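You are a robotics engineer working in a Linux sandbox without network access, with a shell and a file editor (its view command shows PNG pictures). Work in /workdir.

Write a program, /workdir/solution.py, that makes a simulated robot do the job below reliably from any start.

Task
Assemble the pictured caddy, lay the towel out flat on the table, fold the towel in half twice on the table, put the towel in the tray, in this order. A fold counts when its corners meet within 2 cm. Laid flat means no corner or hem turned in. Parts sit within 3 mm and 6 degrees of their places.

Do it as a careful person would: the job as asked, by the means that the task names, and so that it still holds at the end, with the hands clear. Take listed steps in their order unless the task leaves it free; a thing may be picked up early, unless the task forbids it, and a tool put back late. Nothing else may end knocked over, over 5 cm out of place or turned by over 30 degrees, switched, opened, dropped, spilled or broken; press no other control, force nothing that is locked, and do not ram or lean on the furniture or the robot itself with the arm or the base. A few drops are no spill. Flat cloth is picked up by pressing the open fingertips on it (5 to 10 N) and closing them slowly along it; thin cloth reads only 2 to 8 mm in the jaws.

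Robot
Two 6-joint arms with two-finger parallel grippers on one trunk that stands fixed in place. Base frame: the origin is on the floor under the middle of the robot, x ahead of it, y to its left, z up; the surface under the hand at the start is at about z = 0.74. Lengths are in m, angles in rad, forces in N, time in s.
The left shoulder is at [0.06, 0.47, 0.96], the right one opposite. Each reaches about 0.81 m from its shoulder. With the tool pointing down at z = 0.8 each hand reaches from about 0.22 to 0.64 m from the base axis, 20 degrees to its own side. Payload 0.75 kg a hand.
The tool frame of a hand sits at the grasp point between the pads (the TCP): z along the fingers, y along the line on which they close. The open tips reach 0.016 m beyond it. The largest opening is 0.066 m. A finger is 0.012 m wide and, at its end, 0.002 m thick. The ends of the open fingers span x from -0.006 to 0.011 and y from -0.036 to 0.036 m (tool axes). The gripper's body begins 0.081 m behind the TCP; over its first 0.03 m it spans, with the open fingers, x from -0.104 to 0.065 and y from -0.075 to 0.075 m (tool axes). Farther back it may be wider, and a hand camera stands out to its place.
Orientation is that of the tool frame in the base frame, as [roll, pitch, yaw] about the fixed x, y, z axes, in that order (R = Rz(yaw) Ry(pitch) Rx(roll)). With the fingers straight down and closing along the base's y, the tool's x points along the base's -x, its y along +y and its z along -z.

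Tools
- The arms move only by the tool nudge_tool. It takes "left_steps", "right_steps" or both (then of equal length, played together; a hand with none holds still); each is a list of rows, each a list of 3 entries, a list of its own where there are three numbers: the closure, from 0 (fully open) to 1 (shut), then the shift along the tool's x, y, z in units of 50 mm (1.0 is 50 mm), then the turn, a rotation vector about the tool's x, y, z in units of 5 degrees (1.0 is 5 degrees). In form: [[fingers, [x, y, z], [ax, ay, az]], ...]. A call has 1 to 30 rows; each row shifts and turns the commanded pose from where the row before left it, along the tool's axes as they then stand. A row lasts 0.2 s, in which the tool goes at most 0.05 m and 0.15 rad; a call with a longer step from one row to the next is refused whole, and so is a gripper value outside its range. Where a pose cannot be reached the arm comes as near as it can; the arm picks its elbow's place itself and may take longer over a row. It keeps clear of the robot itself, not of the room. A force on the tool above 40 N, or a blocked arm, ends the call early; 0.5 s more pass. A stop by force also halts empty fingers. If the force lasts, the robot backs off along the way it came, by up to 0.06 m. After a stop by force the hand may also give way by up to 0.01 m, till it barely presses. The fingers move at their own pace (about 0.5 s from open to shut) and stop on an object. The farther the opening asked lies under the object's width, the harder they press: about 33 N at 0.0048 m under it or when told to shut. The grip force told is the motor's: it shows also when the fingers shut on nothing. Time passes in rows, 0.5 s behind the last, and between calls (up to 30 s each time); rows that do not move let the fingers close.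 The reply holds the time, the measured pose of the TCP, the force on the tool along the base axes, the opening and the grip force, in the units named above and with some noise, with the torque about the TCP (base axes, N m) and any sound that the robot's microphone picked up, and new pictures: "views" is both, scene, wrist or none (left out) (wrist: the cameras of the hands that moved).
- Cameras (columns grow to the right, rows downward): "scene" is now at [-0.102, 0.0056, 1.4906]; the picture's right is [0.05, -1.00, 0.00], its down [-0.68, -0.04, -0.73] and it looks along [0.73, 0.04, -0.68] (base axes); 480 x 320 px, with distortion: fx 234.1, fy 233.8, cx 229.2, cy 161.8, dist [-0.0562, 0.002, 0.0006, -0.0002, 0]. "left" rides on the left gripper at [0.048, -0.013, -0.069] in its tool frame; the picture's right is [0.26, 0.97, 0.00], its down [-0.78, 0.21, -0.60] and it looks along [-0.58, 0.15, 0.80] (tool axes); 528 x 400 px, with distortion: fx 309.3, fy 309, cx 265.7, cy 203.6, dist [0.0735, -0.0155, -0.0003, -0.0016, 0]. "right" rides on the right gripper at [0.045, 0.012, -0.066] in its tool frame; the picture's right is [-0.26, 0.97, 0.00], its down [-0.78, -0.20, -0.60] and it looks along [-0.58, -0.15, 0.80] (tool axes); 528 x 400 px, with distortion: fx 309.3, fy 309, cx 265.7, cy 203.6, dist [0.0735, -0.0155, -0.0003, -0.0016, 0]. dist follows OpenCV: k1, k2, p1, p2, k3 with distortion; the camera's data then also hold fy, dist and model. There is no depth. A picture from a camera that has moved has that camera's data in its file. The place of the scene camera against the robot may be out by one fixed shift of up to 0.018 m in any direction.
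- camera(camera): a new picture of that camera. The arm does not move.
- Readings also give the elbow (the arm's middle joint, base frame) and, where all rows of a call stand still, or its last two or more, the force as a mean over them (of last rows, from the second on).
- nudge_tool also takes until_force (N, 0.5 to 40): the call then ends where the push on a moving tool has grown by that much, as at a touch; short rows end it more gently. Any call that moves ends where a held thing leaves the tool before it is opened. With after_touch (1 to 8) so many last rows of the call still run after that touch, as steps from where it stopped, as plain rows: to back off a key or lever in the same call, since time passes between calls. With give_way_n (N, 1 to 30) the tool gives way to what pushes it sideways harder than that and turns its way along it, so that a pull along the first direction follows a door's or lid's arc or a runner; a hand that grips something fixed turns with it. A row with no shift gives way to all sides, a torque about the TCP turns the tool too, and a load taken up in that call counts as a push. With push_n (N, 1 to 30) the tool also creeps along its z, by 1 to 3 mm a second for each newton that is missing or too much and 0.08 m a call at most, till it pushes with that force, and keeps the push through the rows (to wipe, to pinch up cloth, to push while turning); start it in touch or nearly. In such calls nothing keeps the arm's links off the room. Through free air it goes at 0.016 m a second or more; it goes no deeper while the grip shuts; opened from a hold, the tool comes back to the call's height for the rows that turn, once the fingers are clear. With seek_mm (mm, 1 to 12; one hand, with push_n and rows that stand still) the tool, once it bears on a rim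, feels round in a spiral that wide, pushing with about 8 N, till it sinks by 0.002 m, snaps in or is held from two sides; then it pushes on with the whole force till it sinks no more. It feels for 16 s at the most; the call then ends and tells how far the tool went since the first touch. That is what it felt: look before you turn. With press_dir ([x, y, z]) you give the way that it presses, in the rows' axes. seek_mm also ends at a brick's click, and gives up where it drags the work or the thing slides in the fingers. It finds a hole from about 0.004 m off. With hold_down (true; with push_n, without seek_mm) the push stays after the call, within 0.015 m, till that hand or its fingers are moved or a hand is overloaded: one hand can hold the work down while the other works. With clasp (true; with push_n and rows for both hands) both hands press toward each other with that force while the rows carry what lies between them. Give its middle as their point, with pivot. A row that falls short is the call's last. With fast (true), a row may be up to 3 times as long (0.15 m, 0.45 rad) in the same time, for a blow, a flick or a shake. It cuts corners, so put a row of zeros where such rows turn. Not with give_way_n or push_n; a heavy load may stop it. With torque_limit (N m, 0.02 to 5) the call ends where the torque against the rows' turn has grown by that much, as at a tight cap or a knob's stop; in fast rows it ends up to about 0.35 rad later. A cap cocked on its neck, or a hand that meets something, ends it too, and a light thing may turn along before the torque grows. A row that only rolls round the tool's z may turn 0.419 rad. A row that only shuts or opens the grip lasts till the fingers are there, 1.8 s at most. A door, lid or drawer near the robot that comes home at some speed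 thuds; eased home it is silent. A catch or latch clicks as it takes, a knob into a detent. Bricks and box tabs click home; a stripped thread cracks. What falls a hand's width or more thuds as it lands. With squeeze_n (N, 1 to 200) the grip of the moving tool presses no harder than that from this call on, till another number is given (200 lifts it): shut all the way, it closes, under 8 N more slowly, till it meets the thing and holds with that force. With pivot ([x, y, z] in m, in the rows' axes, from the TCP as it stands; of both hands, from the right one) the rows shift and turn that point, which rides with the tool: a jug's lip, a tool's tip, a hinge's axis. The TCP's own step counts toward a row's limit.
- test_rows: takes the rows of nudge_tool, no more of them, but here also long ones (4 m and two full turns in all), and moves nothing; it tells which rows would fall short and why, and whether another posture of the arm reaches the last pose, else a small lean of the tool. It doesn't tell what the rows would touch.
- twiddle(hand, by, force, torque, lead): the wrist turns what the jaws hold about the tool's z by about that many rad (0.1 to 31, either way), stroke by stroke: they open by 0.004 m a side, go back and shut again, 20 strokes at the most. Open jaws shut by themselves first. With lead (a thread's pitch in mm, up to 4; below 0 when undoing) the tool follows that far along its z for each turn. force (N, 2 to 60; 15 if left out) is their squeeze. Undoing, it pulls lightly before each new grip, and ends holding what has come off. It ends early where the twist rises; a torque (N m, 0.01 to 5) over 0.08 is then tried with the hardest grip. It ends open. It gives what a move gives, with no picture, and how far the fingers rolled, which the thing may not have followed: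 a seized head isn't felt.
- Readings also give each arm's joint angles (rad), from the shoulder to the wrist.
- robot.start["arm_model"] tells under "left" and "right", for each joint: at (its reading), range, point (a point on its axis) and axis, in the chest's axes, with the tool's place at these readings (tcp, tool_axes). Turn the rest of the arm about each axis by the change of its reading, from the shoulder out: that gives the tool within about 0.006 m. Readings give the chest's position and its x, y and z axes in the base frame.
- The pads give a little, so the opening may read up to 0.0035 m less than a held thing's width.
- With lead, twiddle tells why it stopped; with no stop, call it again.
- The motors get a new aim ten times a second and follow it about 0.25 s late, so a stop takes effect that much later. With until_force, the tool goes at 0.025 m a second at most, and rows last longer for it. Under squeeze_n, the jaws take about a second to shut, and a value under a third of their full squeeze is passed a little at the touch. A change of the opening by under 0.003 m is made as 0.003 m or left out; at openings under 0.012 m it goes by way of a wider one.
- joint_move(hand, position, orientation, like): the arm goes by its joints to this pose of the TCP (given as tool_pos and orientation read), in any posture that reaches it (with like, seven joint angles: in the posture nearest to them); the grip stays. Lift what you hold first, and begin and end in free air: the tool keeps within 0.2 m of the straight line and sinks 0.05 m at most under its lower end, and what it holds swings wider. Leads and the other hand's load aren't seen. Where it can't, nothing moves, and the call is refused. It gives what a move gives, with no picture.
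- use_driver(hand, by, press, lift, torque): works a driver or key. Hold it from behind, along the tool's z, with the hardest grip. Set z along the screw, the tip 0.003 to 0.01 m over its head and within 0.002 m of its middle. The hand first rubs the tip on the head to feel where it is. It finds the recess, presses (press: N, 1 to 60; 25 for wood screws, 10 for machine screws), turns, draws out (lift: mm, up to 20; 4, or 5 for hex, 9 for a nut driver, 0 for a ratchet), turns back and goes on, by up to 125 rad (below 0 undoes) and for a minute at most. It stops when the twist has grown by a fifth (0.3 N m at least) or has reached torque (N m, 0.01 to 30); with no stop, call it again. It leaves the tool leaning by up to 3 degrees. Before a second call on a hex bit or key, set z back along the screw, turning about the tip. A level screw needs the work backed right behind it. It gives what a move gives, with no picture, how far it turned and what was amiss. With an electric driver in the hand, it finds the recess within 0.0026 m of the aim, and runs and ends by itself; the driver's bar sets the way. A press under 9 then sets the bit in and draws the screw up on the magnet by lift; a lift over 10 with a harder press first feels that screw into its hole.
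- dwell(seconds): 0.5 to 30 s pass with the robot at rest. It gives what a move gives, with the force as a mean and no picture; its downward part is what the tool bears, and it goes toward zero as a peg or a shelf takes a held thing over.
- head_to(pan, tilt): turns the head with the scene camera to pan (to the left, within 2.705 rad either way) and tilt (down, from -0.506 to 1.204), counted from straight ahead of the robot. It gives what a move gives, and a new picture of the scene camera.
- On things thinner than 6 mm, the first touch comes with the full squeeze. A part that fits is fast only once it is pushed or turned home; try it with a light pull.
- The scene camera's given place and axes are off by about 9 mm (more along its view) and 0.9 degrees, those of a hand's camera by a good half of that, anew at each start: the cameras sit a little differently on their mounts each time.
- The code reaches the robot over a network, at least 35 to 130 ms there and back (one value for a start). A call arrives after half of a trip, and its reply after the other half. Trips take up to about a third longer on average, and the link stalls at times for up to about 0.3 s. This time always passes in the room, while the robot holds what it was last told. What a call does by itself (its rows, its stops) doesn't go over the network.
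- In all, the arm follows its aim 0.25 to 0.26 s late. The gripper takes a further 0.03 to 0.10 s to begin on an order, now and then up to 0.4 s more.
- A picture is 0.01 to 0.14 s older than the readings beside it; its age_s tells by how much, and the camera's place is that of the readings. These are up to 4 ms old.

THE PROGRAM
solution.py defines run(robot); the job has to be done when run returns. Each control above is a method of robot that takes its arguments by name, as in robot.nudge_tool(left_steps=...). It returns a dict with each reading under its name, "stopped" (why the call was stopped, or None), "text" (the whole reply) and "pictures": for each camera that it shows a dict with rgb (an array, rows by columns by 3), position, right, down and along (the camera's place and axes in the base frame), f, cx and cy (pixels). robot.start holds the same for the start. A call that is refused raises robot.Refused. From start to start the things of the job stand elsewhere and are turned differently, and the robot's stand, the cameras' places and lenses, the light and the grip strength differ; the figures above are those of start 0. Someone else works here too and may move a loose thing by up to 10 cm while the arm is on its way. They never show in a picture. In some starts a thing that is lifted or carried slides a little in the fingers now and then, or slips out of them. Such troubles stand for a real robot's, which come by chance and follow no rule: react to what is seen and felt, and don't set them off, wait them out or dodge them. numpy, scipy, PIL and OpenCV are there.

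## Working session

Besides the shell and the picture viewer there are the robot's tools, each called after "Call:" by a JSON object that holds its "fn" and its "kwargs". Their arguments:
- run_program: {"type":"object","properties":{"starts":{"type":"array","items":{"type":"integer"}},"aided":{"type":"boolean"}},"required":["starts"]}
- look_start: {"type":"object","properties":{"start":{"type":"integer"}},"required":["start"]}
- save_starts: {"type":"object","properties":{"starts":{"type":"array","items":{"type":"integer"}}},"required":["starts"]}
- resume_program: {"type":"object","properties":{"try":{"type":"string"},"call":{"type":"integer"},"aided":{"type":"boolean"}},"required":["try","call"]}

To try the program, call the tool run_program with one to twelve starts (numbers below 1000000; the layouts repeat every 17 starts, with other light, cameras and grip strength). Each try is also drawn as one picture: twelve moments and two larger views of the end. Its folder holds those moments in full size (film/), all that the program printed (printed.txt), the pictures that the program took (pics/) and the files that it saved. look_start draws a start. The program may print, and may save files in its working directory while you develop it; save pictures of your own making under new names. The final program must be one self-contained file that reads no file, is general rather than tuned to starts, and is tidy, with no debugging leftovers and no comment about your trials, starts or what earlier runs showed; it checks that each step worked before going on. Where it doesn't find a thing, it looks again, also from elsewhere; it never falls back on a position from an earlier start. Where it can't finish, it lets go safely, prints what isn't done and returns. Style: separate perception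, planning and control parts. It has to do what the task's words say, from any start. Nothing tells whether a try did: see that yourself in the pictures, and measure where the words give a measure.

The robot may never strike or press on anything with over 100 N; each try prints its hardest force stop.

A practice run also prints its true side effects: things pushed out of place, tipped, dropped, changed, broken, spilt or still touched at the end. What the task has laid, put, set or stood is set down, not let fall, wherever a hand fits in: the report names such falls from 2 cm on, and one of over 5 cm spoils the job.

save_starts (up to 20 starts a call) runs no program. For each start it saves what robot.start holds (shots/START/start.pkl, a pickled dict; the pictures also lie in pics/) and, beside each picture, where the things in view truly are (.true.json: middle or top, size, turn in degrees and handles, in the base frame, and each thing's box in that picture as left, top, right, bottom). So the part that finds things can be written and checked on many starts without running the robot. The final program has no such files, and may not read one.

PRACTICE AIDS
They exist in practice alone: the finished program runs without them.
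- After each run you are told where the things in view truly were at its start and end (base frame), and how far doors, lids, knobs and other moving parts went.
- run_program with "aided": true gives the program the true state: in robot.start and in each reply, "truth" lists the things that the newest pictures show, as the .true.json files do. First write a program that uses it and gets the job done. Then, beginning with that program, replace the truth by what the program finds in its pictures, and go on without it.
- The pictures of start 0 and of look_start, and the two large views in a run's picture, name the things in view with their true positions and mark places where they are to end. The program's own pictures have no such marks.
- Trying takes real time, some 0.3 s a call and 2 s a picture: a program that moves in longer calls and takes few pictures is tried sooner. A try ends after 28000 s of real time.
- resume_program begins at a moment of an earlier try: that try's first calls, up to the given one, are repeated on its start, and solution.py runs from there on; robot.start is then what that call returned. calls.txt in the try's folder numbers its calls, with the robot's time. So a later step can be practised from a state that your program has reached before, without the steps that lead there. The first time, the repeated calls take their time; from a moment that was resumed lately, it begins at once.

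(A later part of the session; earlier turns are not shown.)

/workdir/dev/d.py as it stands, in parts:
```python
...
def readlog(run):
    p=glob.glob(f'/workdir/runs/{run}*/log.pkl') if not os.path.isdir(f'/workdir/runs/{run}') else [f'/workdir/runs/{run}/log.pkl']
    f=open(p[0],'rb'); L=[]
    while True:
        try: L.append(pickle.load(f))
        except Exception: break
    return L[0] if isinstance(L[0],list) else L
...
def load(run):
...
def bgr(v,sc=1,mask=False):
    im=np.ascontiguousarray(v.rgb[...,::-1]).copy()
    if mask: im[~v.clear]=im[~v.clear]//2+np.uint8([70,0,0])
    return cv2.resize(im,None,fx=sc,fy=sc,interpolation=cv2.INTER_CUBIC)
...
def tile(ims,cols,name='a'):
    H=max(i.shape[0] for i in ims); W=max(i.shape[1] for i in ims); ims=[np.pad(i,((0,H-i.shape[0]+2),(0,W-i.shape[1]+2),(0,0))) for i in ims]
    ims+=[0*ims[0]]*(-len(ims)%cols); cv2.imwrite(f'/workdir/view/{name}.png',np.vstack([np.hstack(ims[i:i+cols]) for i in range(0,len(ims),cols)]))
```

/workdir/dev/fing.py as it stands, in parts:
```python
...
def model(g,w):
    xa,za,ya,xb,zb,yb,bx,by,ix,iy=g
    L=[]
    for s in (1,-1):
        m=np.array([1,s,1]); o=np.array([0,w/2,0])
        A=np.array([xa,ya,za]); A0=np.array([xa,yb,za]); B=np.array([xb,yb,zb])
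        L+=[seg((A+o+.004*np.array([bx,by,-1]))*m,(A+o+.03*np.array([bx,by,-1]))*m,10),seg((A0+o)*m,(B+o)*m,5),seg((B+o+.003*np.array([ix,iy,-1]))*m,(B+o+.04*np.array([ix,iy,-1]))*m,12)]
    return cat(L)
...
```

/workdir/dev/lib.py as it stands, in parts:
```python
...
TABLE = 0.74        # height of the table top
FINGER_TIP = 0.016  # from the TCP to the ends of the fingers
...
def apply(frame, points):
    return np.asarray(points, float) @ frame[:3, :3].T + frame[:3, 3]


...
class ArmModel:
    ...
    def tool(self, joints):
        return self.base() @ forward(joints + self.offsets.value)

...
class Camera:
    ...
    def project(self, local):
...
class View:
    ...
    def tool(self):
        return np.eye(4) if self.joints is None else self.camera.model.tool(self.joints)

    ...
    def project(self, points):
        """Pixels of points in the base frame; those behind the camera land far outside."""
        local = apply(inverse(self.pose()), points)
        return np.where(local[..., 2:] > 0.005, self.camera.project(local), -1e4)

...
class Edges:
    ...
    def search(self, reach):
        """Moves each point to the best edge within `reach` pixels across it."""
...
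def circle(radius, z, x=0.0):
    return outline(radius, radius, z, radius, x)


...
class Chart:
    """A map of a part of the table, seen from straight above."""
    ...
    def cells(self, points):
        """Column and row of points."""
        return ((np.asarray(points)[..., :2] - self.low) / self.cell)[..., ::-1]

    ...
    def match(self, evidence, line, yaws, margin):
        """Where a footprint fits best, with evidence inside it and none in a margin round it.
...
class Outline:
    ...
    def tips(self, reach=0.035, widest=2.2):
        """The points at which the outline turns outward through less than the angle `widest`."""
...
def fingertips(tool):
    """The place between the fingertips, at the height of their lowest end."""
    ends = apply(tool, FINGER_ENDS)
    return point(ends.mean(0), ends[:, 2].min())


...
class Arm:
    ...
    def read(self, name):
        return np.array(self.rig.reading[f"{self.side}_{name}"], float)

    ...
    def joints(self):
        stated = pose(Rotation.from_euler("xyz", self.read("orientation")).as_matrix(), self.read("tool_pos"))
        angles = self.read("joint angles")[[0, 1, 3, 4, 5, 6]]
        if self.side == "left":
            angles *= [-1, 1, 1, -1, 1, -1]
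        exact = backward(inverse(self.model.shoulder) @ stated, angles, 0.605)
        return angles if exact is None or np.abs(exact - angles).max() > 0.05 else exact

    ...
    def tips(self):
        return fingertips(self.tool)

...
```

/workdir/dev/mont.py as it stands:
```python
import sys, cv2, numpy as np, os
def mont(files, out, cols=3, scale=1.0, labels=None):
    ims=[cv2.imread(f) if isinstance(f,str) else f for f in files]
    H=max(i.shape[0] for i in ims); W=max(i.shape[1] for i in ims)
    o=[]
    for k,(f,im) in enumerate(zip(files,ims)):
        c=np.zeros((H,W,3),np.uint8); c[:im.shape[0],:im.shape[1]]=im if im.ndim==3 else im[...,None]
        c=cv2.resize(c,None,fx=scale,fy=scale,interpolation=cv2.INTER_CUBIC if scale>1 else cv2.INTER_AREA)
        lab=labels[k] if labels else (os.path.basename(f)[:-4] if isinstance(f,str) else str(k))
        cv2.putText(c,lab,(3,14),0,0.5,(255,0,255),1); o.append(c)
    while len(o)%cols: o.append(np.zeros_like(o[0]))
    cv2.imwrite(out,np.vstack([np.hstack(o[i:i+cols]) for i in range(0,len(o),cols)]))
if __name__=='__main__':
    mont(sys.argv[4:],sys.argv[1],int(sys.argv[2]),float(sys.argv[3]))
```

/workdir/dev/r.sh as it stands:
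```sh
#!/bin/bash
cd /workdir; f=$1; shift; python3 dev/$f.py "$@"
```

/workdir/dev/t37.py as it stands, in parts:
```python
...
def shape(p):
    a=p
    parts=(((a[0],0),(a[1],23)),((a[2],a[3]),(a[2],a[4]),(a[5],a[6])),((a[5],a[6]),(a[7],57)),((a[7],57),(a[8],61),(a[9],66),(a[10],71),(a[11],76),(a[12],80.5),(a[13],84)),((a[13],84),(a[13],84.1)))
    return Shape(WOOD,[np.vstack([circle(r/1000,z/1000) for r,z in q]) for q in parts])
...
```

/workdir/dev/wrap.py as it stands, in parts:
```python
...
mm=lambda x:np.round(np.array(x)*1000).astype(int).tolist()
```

View /workdir/view/a.png

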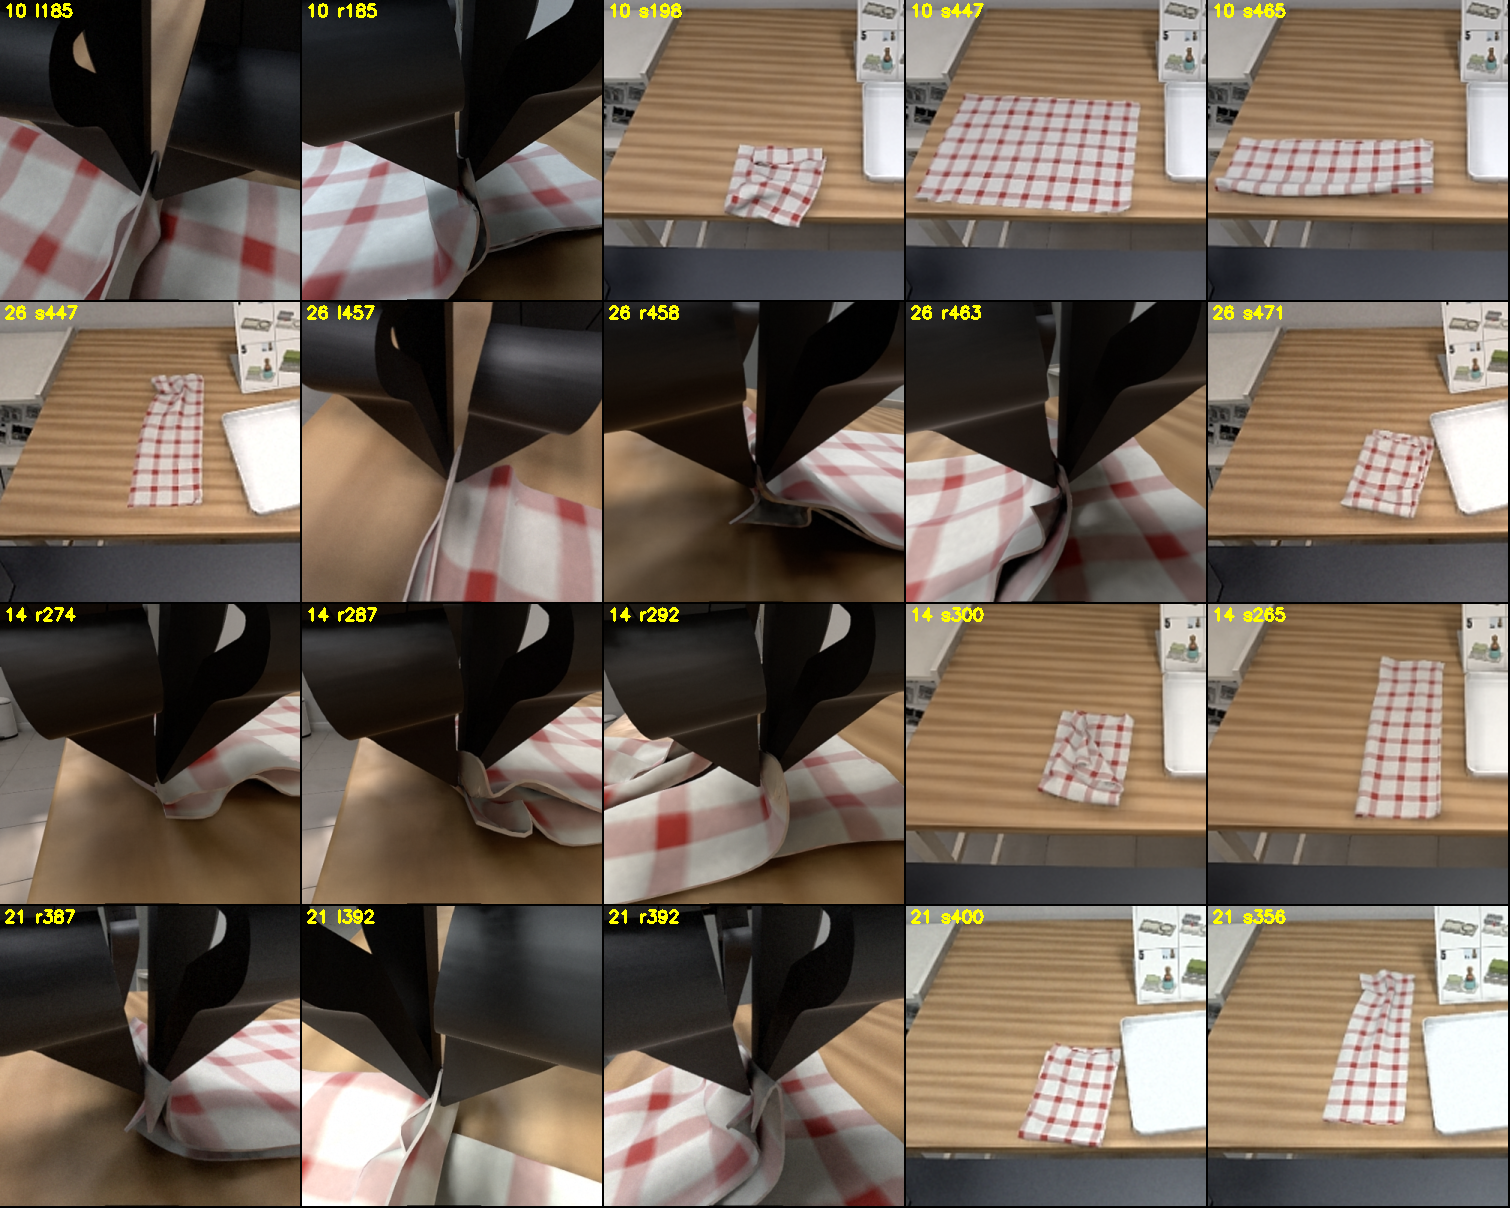

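```bash
cd /workdir && cat > dev/t128.py <<'E'
import re,glob,sys,ast,numpy as np
for f in sorted(glob.glob('/workdir/runs/06[23]_start*/notes.txt')):
    L=open(f).read().split('\n'); name=f.split('/')[-2].replace('_start','/')
    for i,l in enumerate(L):
        if l.startswith('  far #'):
            m=re.match(r'  far # (\d+) (.*) guess (.*) true (.*)',l); far=np.array(ast.literal_eval(m[2])); tr=np.array(ast.literal_eval(m[4]))
            nxt=L[i+1:i+6]
            if not nxt[0].startswith('  before wipe'): continue
            bw=np.array(ast.literal_eval(re.search(r'(\[\[.*\]\])',nxt[0])[1])); tips=np.array(ast.literal_eval(re.search(r'(\[\[.*\]\])',nxt[1])[1]))
            sv=next((x for x in nxt if x.startswith('survey')),None)
            if not sv: continue
            af=np.array(ast.literal_eval(re.search(r'(\[\[.*\]\])',sv)[1]))
            pins={}
            for x in L[max(0,i-14):i]:
                if (m2:=re.match(r'  pinch # \d+ (.) \[(\d+).* w ([\d.]+) c \d (\[.*?\]) ',x)): pins[m2[1]]=(int(m2[2]),round(float(m2[3])*1e4),ast.literal_eval(m2[4]))
            s=lambda a:str(np.round(a).astype(int).tolist()).replace(' ','')
            if np.linalg.norm(far[0]-far[1])>300:
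                out=[]
                for k,side in enumerate('lr'):
                    two=np.argsort(np.linalg.norm(tr-far[k],axis=1))[:2]; b,t=two
                    out.append(f'{side} {str(pins.get(side)).replace(" ","")} seen {s(far[k]-tr[b])} moved {s(af[b,:2]-tr[b])} top-tip {s(af[t,:2]-tips[k,:2])} ERR {s(af[t]-af[b])}')
                print('F1',name,' | '.join(out))
            else:
                o=np.argsort(np.linalg.norm(tr-far[1],axis=1)); b,t=o[:2],o[2:]
                print('F2',name,str(pins.get('r')).replace(' ',''),'seen',s(far[1]-tr[b].mean(0)),'moved',s(af[b,:2].mean(0)-tr[b].mean(0)),'top-tip',s(af[t,:2]-tips[1,:2]),'z',s(af[t,2]),'tip-far',s(tips[1,:2]-far[1]),'ERR',s(af[t,:2].mean(0)-af[b,:2].mean(0)),'bot',s(af[b[0],:2]-af[b[1],:2]),'skew',round(np.degrees(np.arctan2(far[0,0]-far[1,0],far[0,1]-far[1,1]))))
E
python3 dev/t128.py | sort | cut -c1-230
```

```text
F1 062/0 l (30,16,[-2,8,20]) seen [4,2] moved [1,0] top-tip [14,13] ERR [6,0,4] | r (30,19,[-1,-9,3]) seen [0,-4] moved [3,-2] top-tip [15,-11] ERR [2,2,2]
F1 062/10 l (30,18,[-2,13,6]) seen [2,7] moved [0,-2] top-tip [12,8] ERR [4,0,10] | r (38,18,[0,7,24]) seen [1,-3] moved [12,-3] top-tip [31,-3] ERR [4,4,11]
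F1 062/16 l (30,20,[0,16,-2]) seen [4,2] moved [-1,4] top-tip [8,15] ERR [3,-1,3] | r (30,18,[-2,-7,17]) seen [2,3] moved [2,-1] top-tip [14,-10] ERR [6,7,3]
F1 062/16 l (30,21,[-1,10,-2]) seen [4,3] moved [3,-4] top-tip [3,9] ERR [-5,3,9] | r (30,18,[-1,-6,2]) seen [4,-3] moved [14,-7] top-tip [2,-3] ERR [-16,13,10]
F1 062/22 l (30,19,[0,9,12]) seen [4,5] moved [12,5] top-tip [13,16] ERR [-6,0,-1] | r (30,24,[1,-10,0]) seen [-3,0] moved [-1,-1] top-tip [13,-9] ERR [2,7,0]
F1 062/26 l (30,16,[-3,9,15]) seen [4,2] moved [10,1] top-tip [22,12] ERR [5,-4,6] | r (30,16,[-1,-10,14]) seen [9,-9] moved [8,-7] top-tip [14,-9] ERR [6,2,3]
F1 062/26 l (30,19,[9,14,19]) seen [6,-31] moved [2,0] top-tip [14,34] ERR [8,-13,0] | r (30,19,[-1,-10,3]) seen [8,-3] moved [3,-5] top-tip [14,-8] ERR [9,11,11]
F1 062/3 l (30,18,[-3,12,11]) seen [1,-6] moved [0,0] top-tip [13,15] ERR [2,-8,5] | r (30,18,[1,-13,14]) seen [-2,4] moved [8,-1] top-tip [16,-16] ERR [-4,2,10]
F1 062/8 l (30,17,[-3,5,21]) seen [5,-2] moved [22,7] top-tip [29,12] ERR [1,-10,2] | r (30,17,[-1,-8,2]) seen [16,-16] moved [20,-8] top-tip [16,-9] ERR [-3,1,-2]
F1 063/0 l (30,16,[-2,3,18]) seen [0,-2] moved [0,0] top-tip [12,9] ERR [1,-7,1] | r (30,16,[-1,-13,2]) seen [2,2] moved [1,0] top-tip [12,-8] ERR [4,8,9]
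F1 063/1 l (30,20,[-1,4,3]) seen [7,-3] moved [5,-1] top-tip [7,2] ERR [-2,-18,9] | r (30,16,[1,-17,11]) seen [12,2] moved [9,-6] top-tip [12,-18] ERR [5,3,4]
F1 063/10 l (30,18,[-1,19,16]) seen [6,-1] moved [13,3] top-tip [18,18] ERR [2,-1,2] | r (30,18,[0,2,2]) seen [1,0] moved [6,1] top-tip [10,0] ERR [-14,17,11]
F1 063/10 l (30,21,[-2,11,10]) seen [2,3] moved [0,0] top-tip [12,13] ERR [4,-4,7] | r (30,18,[-1,-4,4]) seen [4,-7] moved [33,9] top-tip [35,8] ERR [-6,7,2]
F1 063/14 l (30,21,[0,8,18]) seen [0,7] moved [7,3] top-tip [15,17] ERR [0,0,2] | r (30,16,[-1,-11,14]) seen [5,-7] moved [16,1] top-tip [13,-12] ERR [-10,-3,-3]
F1 063/21 l (30,18,[-1,6,28]) seen [0,-9] moved [0,1] top-tip [18,22] ERR [8,-6,0] | r (30,16,[0,-17,13]) seen [6,7] moved [4,0] top-tip [14,-20] ERR [6,0,5]
F1 063/26 l (30,19,[-1,12,1]) seen [6,2] moved [-1,3] top-tip [1,13] ERR [-2,-4,6] | r (30,19,[-1,-8,-2]) seen [2,0] moved [9,-3] top-tip [5,-5] ERR [-11,15,11]
F1 063/26 l (30,19,[-2,13,12]) seen [4,10] moved [1,5] top-tip [10,14] ERR [3,-1,12] | r (30,19,[-1,-3,7]) seen [1,-1] moved [8,1] top-tip [12,-6] ERR [-6,9,1]
F1 063/4 l (30,16,[-1,8,21]) seen [2,2] moved [1,0] top-tip [18,13] ERR [8,-4,1] | r (30,18,[0,-9,2]) seen [8,-2] moved [10,2] top-tip [9,-10] ERR [-3,1,5]
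F1 063/6 l (30,18,[-1,12,13]) seen [1,1] moved [0,1] top-tip [11,11] ERR [2,-3,9] | r (30,18,[-2,-13,8]) seen [4,-3] moved [13,-1] top-tip [14,-11] ERR [-12,10,17]
F2 062/16 (32,20,[-2,-15,8]) seen [-6,-6] moved [3,-1] top-tip [[20,-34],[15,-27]] z [5,8] tip-far [-20,31] ERR [-11,-4] bot [1,-6] skew 3
F2 062/22 (32,24,[3,-17,-3]) seen [6,-5] moved [11,-6] top-tip [[27,-25],[7,-13]] z [9,17] tip-far [-22,27] ERR [-10,10] bot [-3,-5] skew 0
F2 062/26 (32,27,[-5,-20,10]) seen [4,-3] moved [8,-2] top-tip [[18,-37],[9,-28]] z [10,18] tip-far [-20,32] ERR [-10,-2] bot [5,8] skew 5
F2 062/3 (32,24,[-1,-19,11]) seen [-2,-5] moved [4,0] top-tip [[20,-22],[25,-22]] z [11,7] tip-far [-22,28] ERR [-5,1] bot [-7,-4] skew 2
F2 063/0 (38,34,[-2,-22,5]) seen [5,12] moved [4,0] top-tip [[23,-20],[41,-26]] z [21,12] tip-far [-31,28] ERR [2,18] bot [4,2] skew -2
F2 063/14 (38,23,[-3,-11,18]) seen [5,4] moved [46,0] top-tip [[80,-37],[-69,36]] z [2,6] tip-far [-28,39] ERR [-64,42] bot [3,7] skew 9
F2 063/21 (38,26,[-13,-20,-3]) seen [3,6] moved [8,-4] top-tip [[61,-50],[38,-36]] z [9,27] tip-far [-26,32] ERR [18,-1] bot [5,8] skew 7
F2 063/26 (34,24,[-2,-14,12]) seen [4,1] moved [2,-1] top-tip [[20,-23],[11,-25]] z [5,10] tip-far [-24,28] ERR [-6,6] bot [0,2] skew 9
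F2 063/26 (34,27,[1,-3,3]) seen [-8,-11] moved [6,-20] top-tip [[-2,-18],[18,-14]] z [20,7] tip-far [-19,33] ERR [-26,26] bot [-5,-11] skew 12
F2 063/4 (34,22,[-6,-28,20]) seen [2,0] moved [4,0] top-tip [[31,-33],[15,-40]] z [6,10] tip-far [-25,29] ERR [-4,-6] bot [8,18] skew 0
F2 063/6 (38,27,[-4,-17,5]) seen [4,2] moved [5,0] top-tip [[29,-34],[5,-28]] z [11,6] tip-far [-24,33] ERR [-8,4] bot [2,2] skew 9
```

```bash
cd /workdir && sed -n '/^def pinch_pose/,/^def /p;/^def at_ease/,/^def /p;/^def reaching/,/^def /p;/^def usable/,/^def /p;/^def backed_off/,/^def /p;/^def swerves/,/^def /p;/^class Lane/,/^def /p' src/30_planning.py src/32_lane.py src/34_grasps.py | grep -v '^$' | head -120; grep -n SCOOP src/*.py | head -3; cat src/50_task.py | sed -n '1,200p' | grep -v '^$' | sed -n '1,75p'
```

```text
def usable(model, tool):
    return comfortable(model.solve(tool)) and clears(model, tool)
def stretch(joints):
def pinch_pose(model, options, z=TABLE, tilt=0.0, sweep=0.0, like=None, least_lean=-0.75):
    """The easiest pose with the fingertips on the level z, for one of the options (cost, place,
    heading from the outer to the inner finger). `tilt` lowers the outer finger, `sweep` is
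    the way that the hand goes as it shuts; the yaw stays within a quarter turn of `like`."""
    found = []
    for cost, place, axis in options:
        for yaw, lean in itertools.product((axis + np.pi / 2, axis - np.pi / 2), np.arange(least_lean, 0.96, 0.05)):
            if like is not None and abs(wrap(yaw - like)) > np.pi / 2:
                continue
            level, tipping = pointing_down(yaw, lean, yaw), -tilt * heading(axis + np.pi / 2)
            tool = standing(point(place, z), turn(tipping) @ level)
            ends = [standing(point(place, z) + sweep * heading(axis), turn(steeper * tipping) @ level)
                    for steeper in np.linspace(1, SCOOP, 4 if sweep else 1)]
            if all(usable(model, each) for each in (tool, shifted(tool, 0.04 * UP), ends[0])):
                joints, cramped = model.solve(tool), sum(not usable(model, end) for end in ends[1:])
                found.append((cost + abs(lean) + 0.15 * abs(joints[5]) + 12 * max(0, stretch(joints) - 0.57) + 0.2 * cramped, tool))
    if not found:
        raise Failure("a place on the towel is out of reach")
    return min(found, key=lambda entry: entry[0])[1]
def standing(place, rotation):
def backed_off(model, tool, distance):
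    """A posture from which the hand's camera sees the place of the fingertips of a pose."""
    for back, aside in itertools.product((distance, 0.75 * distance, 0.5 * distance), (0.04, 0.06, 0.02)):
        joints = model.solve(tool @ pose(position=(aside, 0, -back)))
        if comfortable(joints):
            return joints
    return model.solve(shifted(tool, 0.04 * UP))
def swerves(axis, widest):
def swerves(axis, widest):
    """Headings round a wanted one, each with a cost that grows with its distance from it."""
    return [(2 * abs(swerve), axis + swerve) for swerve in widest * np.linspace(-1, 1, 9)]
def reaching(model, place, rotation, near=None, relaxed=0.585):
def reaching(model, place, rotation, near=None, relaxed=0.585):
    """A posture with the fingertips at a place, for which the tool leans outward from the given
    rotation no more than it takes to keep the wrist within `relaxed` of the shoulder. Near the
    table the hand also turns its slim side down."""
    outward, posture = bearing(place - model.shoulder[:3, 3]), None
    spare = np.clip(wrap(outward - upright_yaw(pose(rotation))), -0.6, 0.6)
    for lean in np.arange(0, 1.9, 0.02):
        tools = (standing(place, turn(lean * heading(outward - np.pi / 2)) @ rot_z(share * spare) @ rotation)
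                 for share in np.linspace(0, 1, 7))
        tool = next((tool for tool in tools if clears(model, tool)), None)
        joints = None if tool is None else model.solve(tool, near)
        if joints is not None and joints[4] > 0.2:
            posture = joints
            if stretch(joints) < relaxed:
                break
    return posture
def at_ease(model, place, rotation, most=0.593):
def at_ease(model, place, rotation, most=0.593):
    """Whether the fingertips get to a place with some of the arm's stretch to spare."""
    joints = reaching(model, place, rotation)
    return joints is not None and stretch(joints) < most
# ======================================================================================
# Planning: where on the table the towel is worked on
# ======================================================================================
class Lane:
class Lane:
    """The free table left of the tray. Its frame lies on the table's near edge and on the lane's
    """The free table left of the tray. Its frame lies on the table's near edge and on the lane's
    right border; places in it are given as (ahead, across, height)."""
    right border; places in it are given as (ahead, across, height)."""
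    def __init__(self, near_edge, left_edge, tray):
    def __init__(self, near_edge, left_edge, tray):
        corner = crossing((near_edge.place[:2], near_edge.pose()[:2, 1]), (left_edge.place[:2], left_edge.pose()[:2, 1]))
        corner = crossing((near_edge.place[:2], near_edge.pose()[:2, 1]), (left_edge.place[:2], left_edge.pose()[:2, 1]))
        table = pose(rot_z(near_edge.yaw - np.pi), point(corner, TABLE))
        table = pose(rot_z(near_edge.yaw - np.pi), point(corner, TABLE))
        free = -apply(inverse(table) @ tray.pose(), TRAY.solids[0])[:, 1].max()
        free = -apply(inverse(table) @ tray.pose(), TRAY.solids[0])[:, 1].max()
        self.width = min(free - 0.03, max(0.505, corner[1] - 0.02))
        self.width = min(free - 0.03, max(0.505, corner[1] - 0.02))
        self.frame = table @ pose(position=(0, -self.width, 0))
        self.frame = table @ pose(position=(0, -self.width, 0))
        self.yaw = bearing(self.frame[:3, 0])
        self.yaw = bearing(self.frame[:3, 0])
        self.chart = Chart((corner[0] - 0.04, corner[1] - 0.95), (corner[0] + 0.7, corner[1] + 0.04), 0.002)
        self.chart = Chart((corner[0] - 0.04, corner[1] - 0.95), (corner[0] + 0.7, corner[1] + 0.04), 0.002)
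    def at(self, ahead, across, height=0.0):
    def at(self, ahead, across, height=0.0):
        return apply(self.frame, [ahead, across, height])
        return apply(self.frame, [ahead, across, height])
    def local(self, place):
    def local(self, place):
        return apply(inverse(self.frame), point(place, TABLE))[:2]
        return apply(inverse(self.frame), point(place, TABLE))[:2]
# ======================================================================================
# ======================================================================================
# Planning: how to hold, carry and set down the parts of the caddy
# Planning: how to hold, carry and set down the parts of the caddy
# ======================================================================================
# ======================================================================================
# A part's pose in the tool frame, the height on it at which it is gripped, its width there, and
# A part's pose in the tool frame, the height on it at which it is gripped, its width there, and
# how far the fingers open to take it and to let it go.
# how far the fingers open to take it and to let it go.
Hold = collections.namedtuple("Hold", "cost frame height width opening")
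Hold = collections.namedtuple("Hold", "cost frame height width opening")
class Part:
class Part:
    """A part of the caddy. Its `seat` is given in the caddy's frame, and lies `sunk` below the
    """A part of the caddy. Its `seat` is given in the caddy's frame, and lies `sunk` below the
    rim round it. Each of its `grips` is a height on it and its width there."""
    rim round it. Each of its `grips` is a height on it and its width there."""
    def __init__(self, name, shape, seat, sunk, grips, is_round=False, is_tight=False):
    def __init__(self, name, shape, seat, sunk, grips, is_round=False, is_tight=False):
        self.name, self.shape, self.seat, self.sunk = name, shape, pose(position=seat), sunk
        self.name, self.shape, self.seat, self.sunk = name, shape, pose(position=seat), sunk
        self.grips, self.is_round, self.is_tight = grips, is_round, is_tight
        self.grips, self.is_round, self.is_tight = grips, is_round, is_tight
    def twins(self, frame):
    def twins(self, frame):
        """The poses in which the part looks as it does at this one."""
        """The poses in which the part looks as it does at this one."""
        return [frame @ pose(rot_z(spin)) for spin in np.linspace(0, 2 * np.pi, 24 if self.is_round else 2, endpoint=False)]
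        return [frame @ pose(rot_z(spin)) for spin in np.linspace(0, 2 * np.pi, 24 if self.is_round else 2, endpoint=False)]
    def holds(self):
src/30_planning.py:112:SCOOP = 3.4  # how many times as steep a sweeping hand gets as it shuts
src/30_planning.py:127:                    for steeper in np.linspace(1, SCOOP, 4 if sweep else 1)]
src/42_cloth.py:49:        more = step * (1 / max(gap, bite.opening / SCOOP) - 1 / max(width, bite.opening / SCOOP))
# ======================================================================================
# The task: getting to know the robot and the table
# ======================================================================================
ROBOT_TIME, REAL_TIME = 6000.0, 21000.0  # how long the job may take, by the robot's clock and by the computer's
def own_places(body, places):
    """Places on the table as seen from a body that stands on it."""
    return (places[..., :2] - body.place[:2]) @ rot_z(body.yaw)[:2, :2]
class Workplace:
    """What is known about the table, and the means to learn it."""
    def __init__(self, rig):
        self.rig, self.began = rig, time.time()
        self.tray = self.near_edge = self.left_edge = self.leaflet = None
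        rig.left.model.floor = rig.right.model.floor = self.floor
    @property
    def time_left(self):
        return ROBOT_TIME * (1 - max(self.rig.reading["t"] / ROBOT_TIME, (time.time() - self.began) / REAL_TIME))
    def rest(self, *arms, **changes):
        away = [arm for arm in arms if np.abs(arm.joints - resting_posture(arm.side)).max() > 0.1]
        if away:
            self.rig.play(*[arm.plan().swing(resting_posture(arm.side), 0.3, **changes) for arm in away])
    def covers(self, places):
        """Whether these places lie within the table's edges."""
        near, left = (own_places(edge, places)[..., 0] for edge in (self.near_edge, self.left_edge))
        return (near < -0.004) & (left < -0.007)
    def bare(self, places, margin=0.004):
        """Whether these places lie on the table, and by a margin beside the tray."""
        return self.covers(places) & ~self.in_tray(places, -margin)
    def in_tray(self, places, margin=0.0):
        return (np.abs(own_places(self.tray, places)) < TRAY_SIZE[:2] / 2 - margin).all(-1)
    def floor(self, places):
        """The heights that are safely above the table and the tray."""
        return TABLE + np.where(self.in_tray(places, -0.035), TRAY_SIZE[2] + 0.004, 0.012)
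    def follow_tray(self, view):
        """Finds the tray anew if a view shows that it has been moved."""
        trays = [self.tray.loose(Body.RESTING)]
        with contextlib.suppress(Failure):
            trays.append(spot_tray([view]))
        for tray in trays:
            fit([view], [tray], [8, 5, 3, 2])
        tray = max(trays, key=lambda tray: tray.support)
        if tray.support > 0.6 and (length(tray.place - self.tray.place) > 0.008 or abs(wrap(tray.yaw - self.tray.yaw)) > 0.05):
            self.tray = tray
    def survey(self, arm, targets, low, high, count):
        postures = survey_postures(arm.model, arm.camera.pose(), targets, low, high, count)
        views = [self.rig.play(arm.plan().swing(q), look=True)[0] for q in shortest_tour(arm.joints, postures)]
        self.rest(arm)
        return views
    def calibrate(self):
        """Learns the errors of both arms and all cameras, and where the fixed things stand."""
        self.rig.aim_head()
        for count in (9, 11, 13):
            with contextlib.suppress(*TROUBLES):
                return self.try_calibration(count)
        raise Failure("the tray and the table's edges were not found")
    def try_calibration(self, count):
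        """Fits the fingers, the tray and the table's edges to so many views of each hand."""
        rig, fingers = self.rig, []
        models = rig.left.model, rig.right.model
        unknowns = [unknown for model in models for unknown in model.unknowns]
        for unknown in unknowns + [rig.camera.mount]:
            unknown.value[:] = 0
        for arm in (rig.left, rig.right):
            view = arm.look()
            fingers += [Finger(view, 1), Finger(view, -1)]
            fit([view], fingers[-2:], [40, 30, 20, 12, 6, 4, 3], calibrate=[arm.model.mount])
        self.rest(rig.left, rig.right)
        overview = rig.look()
        self.tray = tray = spot_tray([overview])
        near, left = spot_table_edges([overview])
        middle, corner = tray.place, np.array([near.place[0] + 0.05, left.place[1] - 0.05, TABLE])
        views = self.survey(rig.left, [middle + [0, 0.03, 0], corner, middle + [-0.08, 0.08, 0]],
                            (0.22, middle[1] + 0.05, 0.99), (0.6, 0.45, 1.2), count)
        views += self.survey(rig.right, [middle, middle + [-0.08, -0.25, 0], middle + [-0.05, -0.12, 0]],
                             (0.25, middle[1] - 0.45, 0.99), (0.6, middle[1] + 0.05, 1.2), count)
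        fit(views, [tray], [48, 40, 28], calibrate=[u for model in models for u in (model.offsets, model.stand)])
```

```bash
cd /workdir && cat > dev/t129.py <<'E'
from d import *
import re
ims=[]
for s in sys.argv[2].split(','):
    run=f'{sys.argv[1]}_start{s}'; rig,V,T=load(run); txt=open(f'/workdir/runs/{run}/notes.txt').read(); L=readlog(run)
    a=int(re.search(r'DONE turn_packet # (\d+)',txt)[1]); b=int(re.search(r'TRAY # (\d+)',txt)[1])
    n=max(int(m[1]) for m in re.finditer(r'pinch # (\d+) r',txt) if a<int(m[1])<b)
    vs=[v for v in V['right'] if v.call<=n]; v=vs[-1]; v0=vs[-2]
    P=fingertips(v.tool()); ch=Chart(P[:2]-.06,P[:2]+.06,.0004)
    for x in (v0,v):
        px=x.project(np.dstack([ch.xy,np.full(ch.xy.shape[:2],TABLE+.002)])).astype(np.float32)
        im=cv2.remap(bgr(x,1.0),px[...,0],px[...,1],cv2.INTER_LINEAR); im=np.clip(im*(200/np.percentile(im,97)),0,255).astype(np.uint8)
        c=ch.cells(P[:2]); cv2.circle(im,tuple(int(q) for q in c),4,(0,255,0),1)
        for k in range(0,300,25): im[k,::5]=(255,255,0); im[::5,k]=(255,255,0)
        ims.append(im[:300,:300])
    print(s,'calls',v0.call,n)
    for j in range(v0.call+1,n):
        r=L[j][2]; rig.reading.update(r)
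        if 'right_tool_pos' in r and r.get('text') and L[j][0]!='camera':
            t=rig.right.model.tool(rig.right.joints); w=rig.right.width; side=np.sign(t[2,1])
            print('  ',j,'w',round(w*1e3,1),'outer',mm(apply(t,[0,-side*w/2,FINGER_TIP])-[P[0],P[1],TABLE]),'inner',mm(apply(t,[0,side*w/2,FINGER_TIP])-[P[0],P[1],TABLE]),'F',np.round(rig.right.read('ft_force')).tolist(),'q5',round(rig.right.joints[4],2),(r.get('stopped') or '')[:60])
tile(ims,4)
E
sh dev/r.sh t129 063 0,21,26,6,14,4
```

```text
0 calls 324 334Traceback (most recent call last):
  File "/workdir/dev/t129.py", line 21, in <module>
    print('  ',j,'w',round(w*1e3,1),'outer',mm(apply(t,[0,-side*w/2,FINGER_TIP])-[P[0],P[1],TABLE]),'inner',mm(apply(t,[0,side*w/2,FINGER_TIP])-[P[0],P[1],TABLE]),'F',np.round(rig.right.read('ft_force')).tolist(),'q5',round(rig.right.joints[4],2),(r.get('stopped') or '')[:60])
                                            ^^
NameError: name 'mm' is not defined. Did you mean: 'im'?
```

View /workdir/view/a.png

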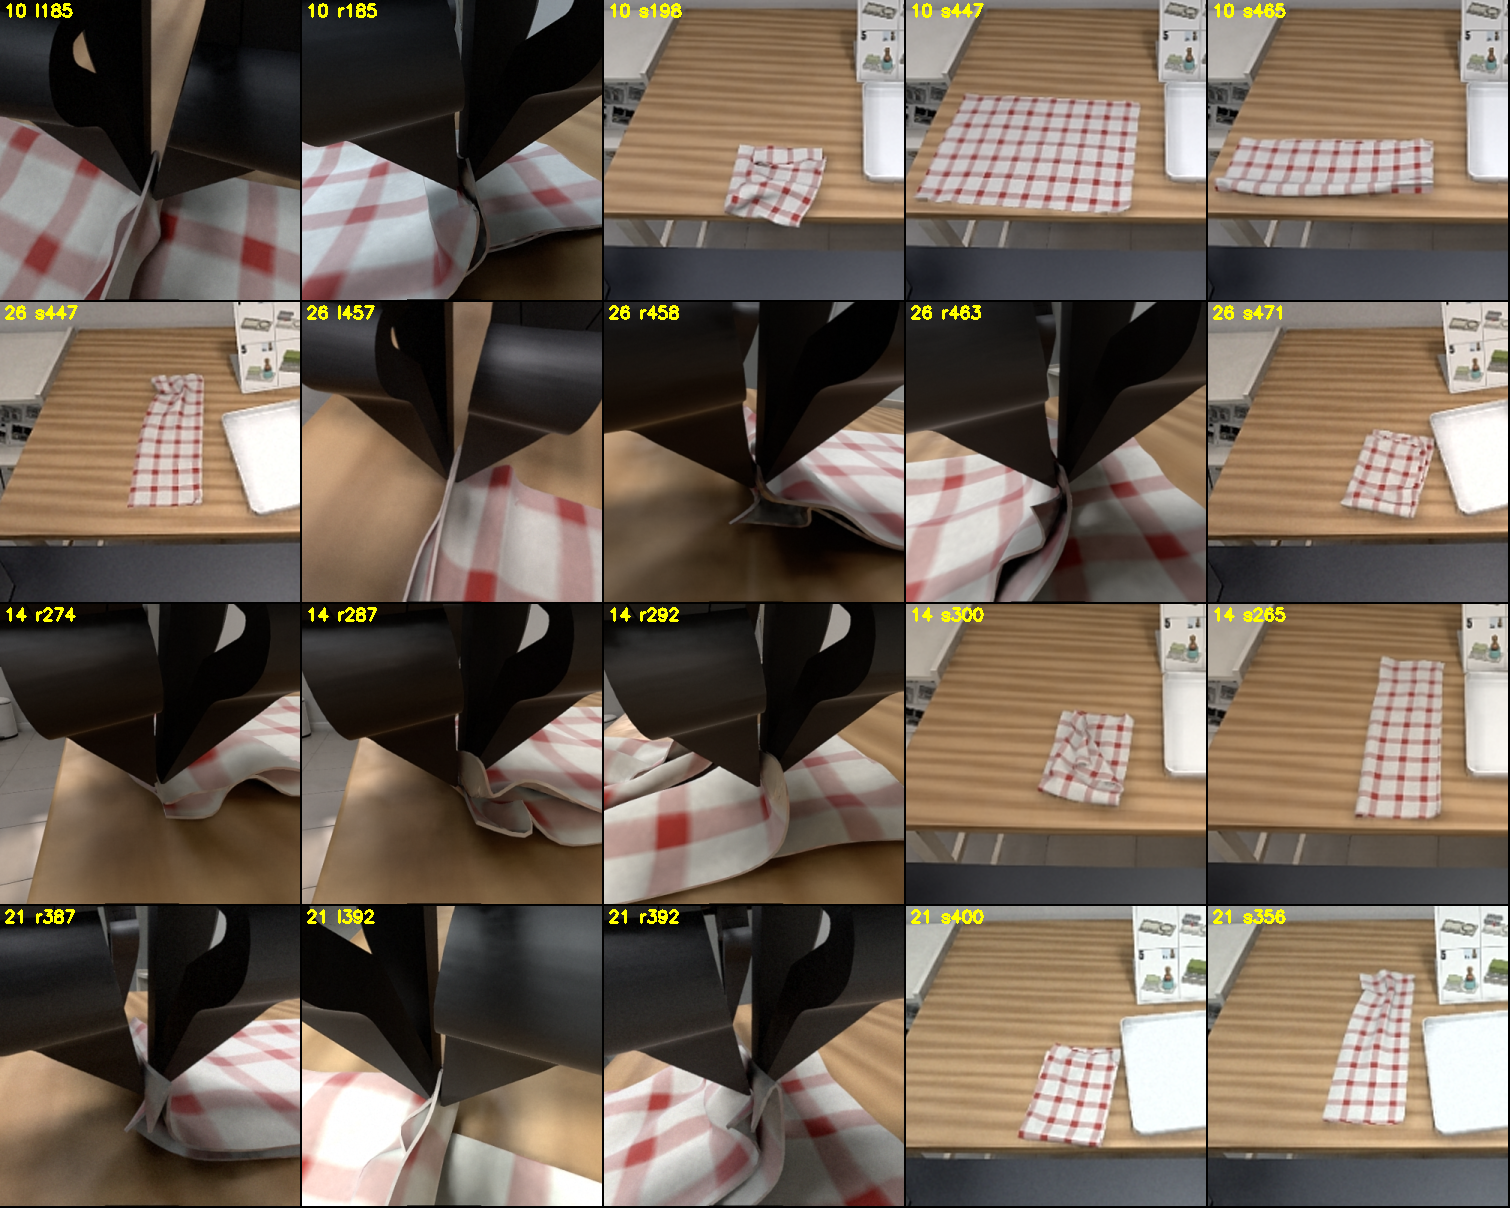

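```bash
cd /workdir && sed -i 's/^ims=\[\]/ims=[]; mm=lambda a:np.round(np.array(a)*1e3,1).tolist()/' dev/t129.py && sh dev/r.sh t129 063 0,21,26,6,14,4 2>&1 | sed 's/, /,/g'
```

```text
0 calls 324 334
   325 w 40.0 outer [12.4,-30.7,5.4] inner [-3.2,5.9,9.7] F [-1.0,-4.0,9.0] q5 0.74 
   326 w 39.8 outer [12.5,-30.7,5.3] inner [-3.0,5.7,9.5] F [5.0,14.0,10.0] q5 0.75 
   327 w 39.7 outer [12.4,-30.8,5.4] inner [-3.3,5.5,9.5] F [-2.0,-4.0,10.0] q5 0.74 
   328 w 39.7 outer [12.4,-30.7,5.4] inner [-3.2,5.6,9.3] F [4.0,16.0,10.0] q5 0.75 
   329 w 2.7 outer [3.6,1.9,7.8] inner [2.6,4.3,8.4] F [8.0,15.0,13.0] q5 0.58 
   330 w 2.7 outer [3.6,1.8,7.8] inner [2.6,4.2,8.4] F [8.0,13.0,12.0] q5 0.58 
   331 w 2.6 outer [3.0,-0.6,15.1] inner [2.0,1.8,15.7] F [3.0,8.0,-3.0] q5 0.6 
21 calls 436 446
   437 w 39.3 outer [16.5,-32.2,5.3] inner [1.4,3.8,9.5] F [-0.0,-1.0,8.0] q5 0.72 
   438 w 39.0 outer [16.5,-32.2,5.3] inner [1.0,3.4,9.1] F [6.0,14.0,8.0] q5 0.72 
   439 w 39.0 outer [16.4,-32.2,5.1] inner [0.6,3.2,8.7] F [5.0,17.0,10.0] q5 0.71 
   440 w 39.0 outer [16.4,-32.2,5.1] inner [0.3,3.2,8.5] F [7.0,18.0,11.0] q5 0.71 
   441 w 5.7 outer [5.5,-1.1,6.4] inner [3.2,4.0,7.5] F [7.0,14.0,13.0] q5 0.63 
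   442 w 5.7 outer [5.5,-1.1,6.5] inner [3.2,4.0,7.6] F [7.0,13.0,14.0] q5 0.63 
   443 w 2.6 outer [3.0,-0.4,16.1] inner [1.9,1.9,16.6] F [5.0,17.0,-3.0] q5 0.64 
26 calls 294 301
   295 w 39.7 outer [20.9,-30.0,6.6] inner [2.0,4.6,10.9] F [4.0,9.0,11.0] q5 0.73 
   296 w 3.8 outer [5.6,3.1,8.8] inner [3.8,6.4,9.8] F [6.0,6.0,11.0] q5 0.57 
   297 w 3.8 outer [5.6,3.1,8.9] inner [3.8,6.4,9.9] F [5.0,6.0,11.0] q5 0.58 
   298 w 3.5 outer [3.2,-0.7,12.3] inner [1.7,2.3,13.2] F [8.0,15.0,-4.0] q5 0.59 
6 calls 206 215
   207 w 39.9 outer [16.7,-29.8,4.2] inner [-3.4,4.4,8.4] F [3.0,12.0,11.0] q5 0.7 
   208 w 39.6 outer [16.8,-29.8,4.2] inner [-3.2,4.2,8.4] F [2.0,6.0,9.0] q5 0.7 
   209 w 39.6 outer [16.8,-29.7,4.2] inner [-3.2,4.2,8.4] F [5.0,16.0,11.0] q5 0.69 
   210 w 7.5 outer [4.5,-0.1,5.5] inner [0.9,6.2,7.5] F [7.0,11.0,11.0] q5 0.55 
   211 w 7.8 outer [4.7,-0.4,5.4] inner [1.0,6.1,7.4] F [7.0,12.0,11.0] q5 0.55 
   212 w 2.4 outer [3.0,-0.1,13.1] inner [1.9,1.9,13.7] F [-4.0,-9.0,-2.0] q5 0.58 
14 calls 347 355
   348 w 39.8 outer [18.8,-32.7,6.3] inner [-2.8,0.4,10.5] F [3.0,7.0,20.0] q5 0.71 
   349 w 39.8 outer [18.8,-32.8,6.2] inner [-2.8,0.4,10.4] F [2.0,6.0,20.0] q5 0.71 
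   350 w 3.6 outer [3.4,0.8,8.2] inner [1.5,3.7,9.2] F [1.0,-2.0,16.0] q5 0.6 
   351 w 3.6 outer [3.3,0.8,8.3] inner [1.5,3.8,9.2] F [2.0,-1.0,15.0] q5 0.59 
   352 w 3.1 outer [3.2,-0.3,11.0] inner [1.6,2.3,11.8] F [-1.0,-3.0,2.0] q5 0.62 
4 calls 434 444
   435 w 39.8 outer [12.1,-31.0,4.2] inner [-1.7,6.1,8.5] F [1.0,6.0,8.0] q5 0.72 
   436 w 39.6 outer [12.2,-31.1,4.3] inner [-1.5,5.8,8.4] F [3.0,8.0,8.0] q5 0.72 
   437 w 39.4 outer [12.2,-31.0,4.3] inner [-1.5,5.7,8.3] F [3.0,5.0,9.0] q5 0.72 
   438 w 39.4 outer [12.1,-31.0,4.3] inner [-1.6,5.7,8.3] F [6.0,18.0,11.0] q5 0.72 
   439 w 8.6 outer [4.9,-1.9,6.1] inner [2.1,6.1,7.5] F [6.0,11.0,13.0] q5 0.7 
   440 w 8.6 outer [4.9,-1.9,6.0] inner [2.1,6.1,7.4] F [6.0,10.0,14.0] q5 0.7 
   441 w 3.4 outer [3.0,-1.0,16.1] inner [1.9,2.2,16.6] F [5.0,13.0,-4.0] q5 0.71 
```

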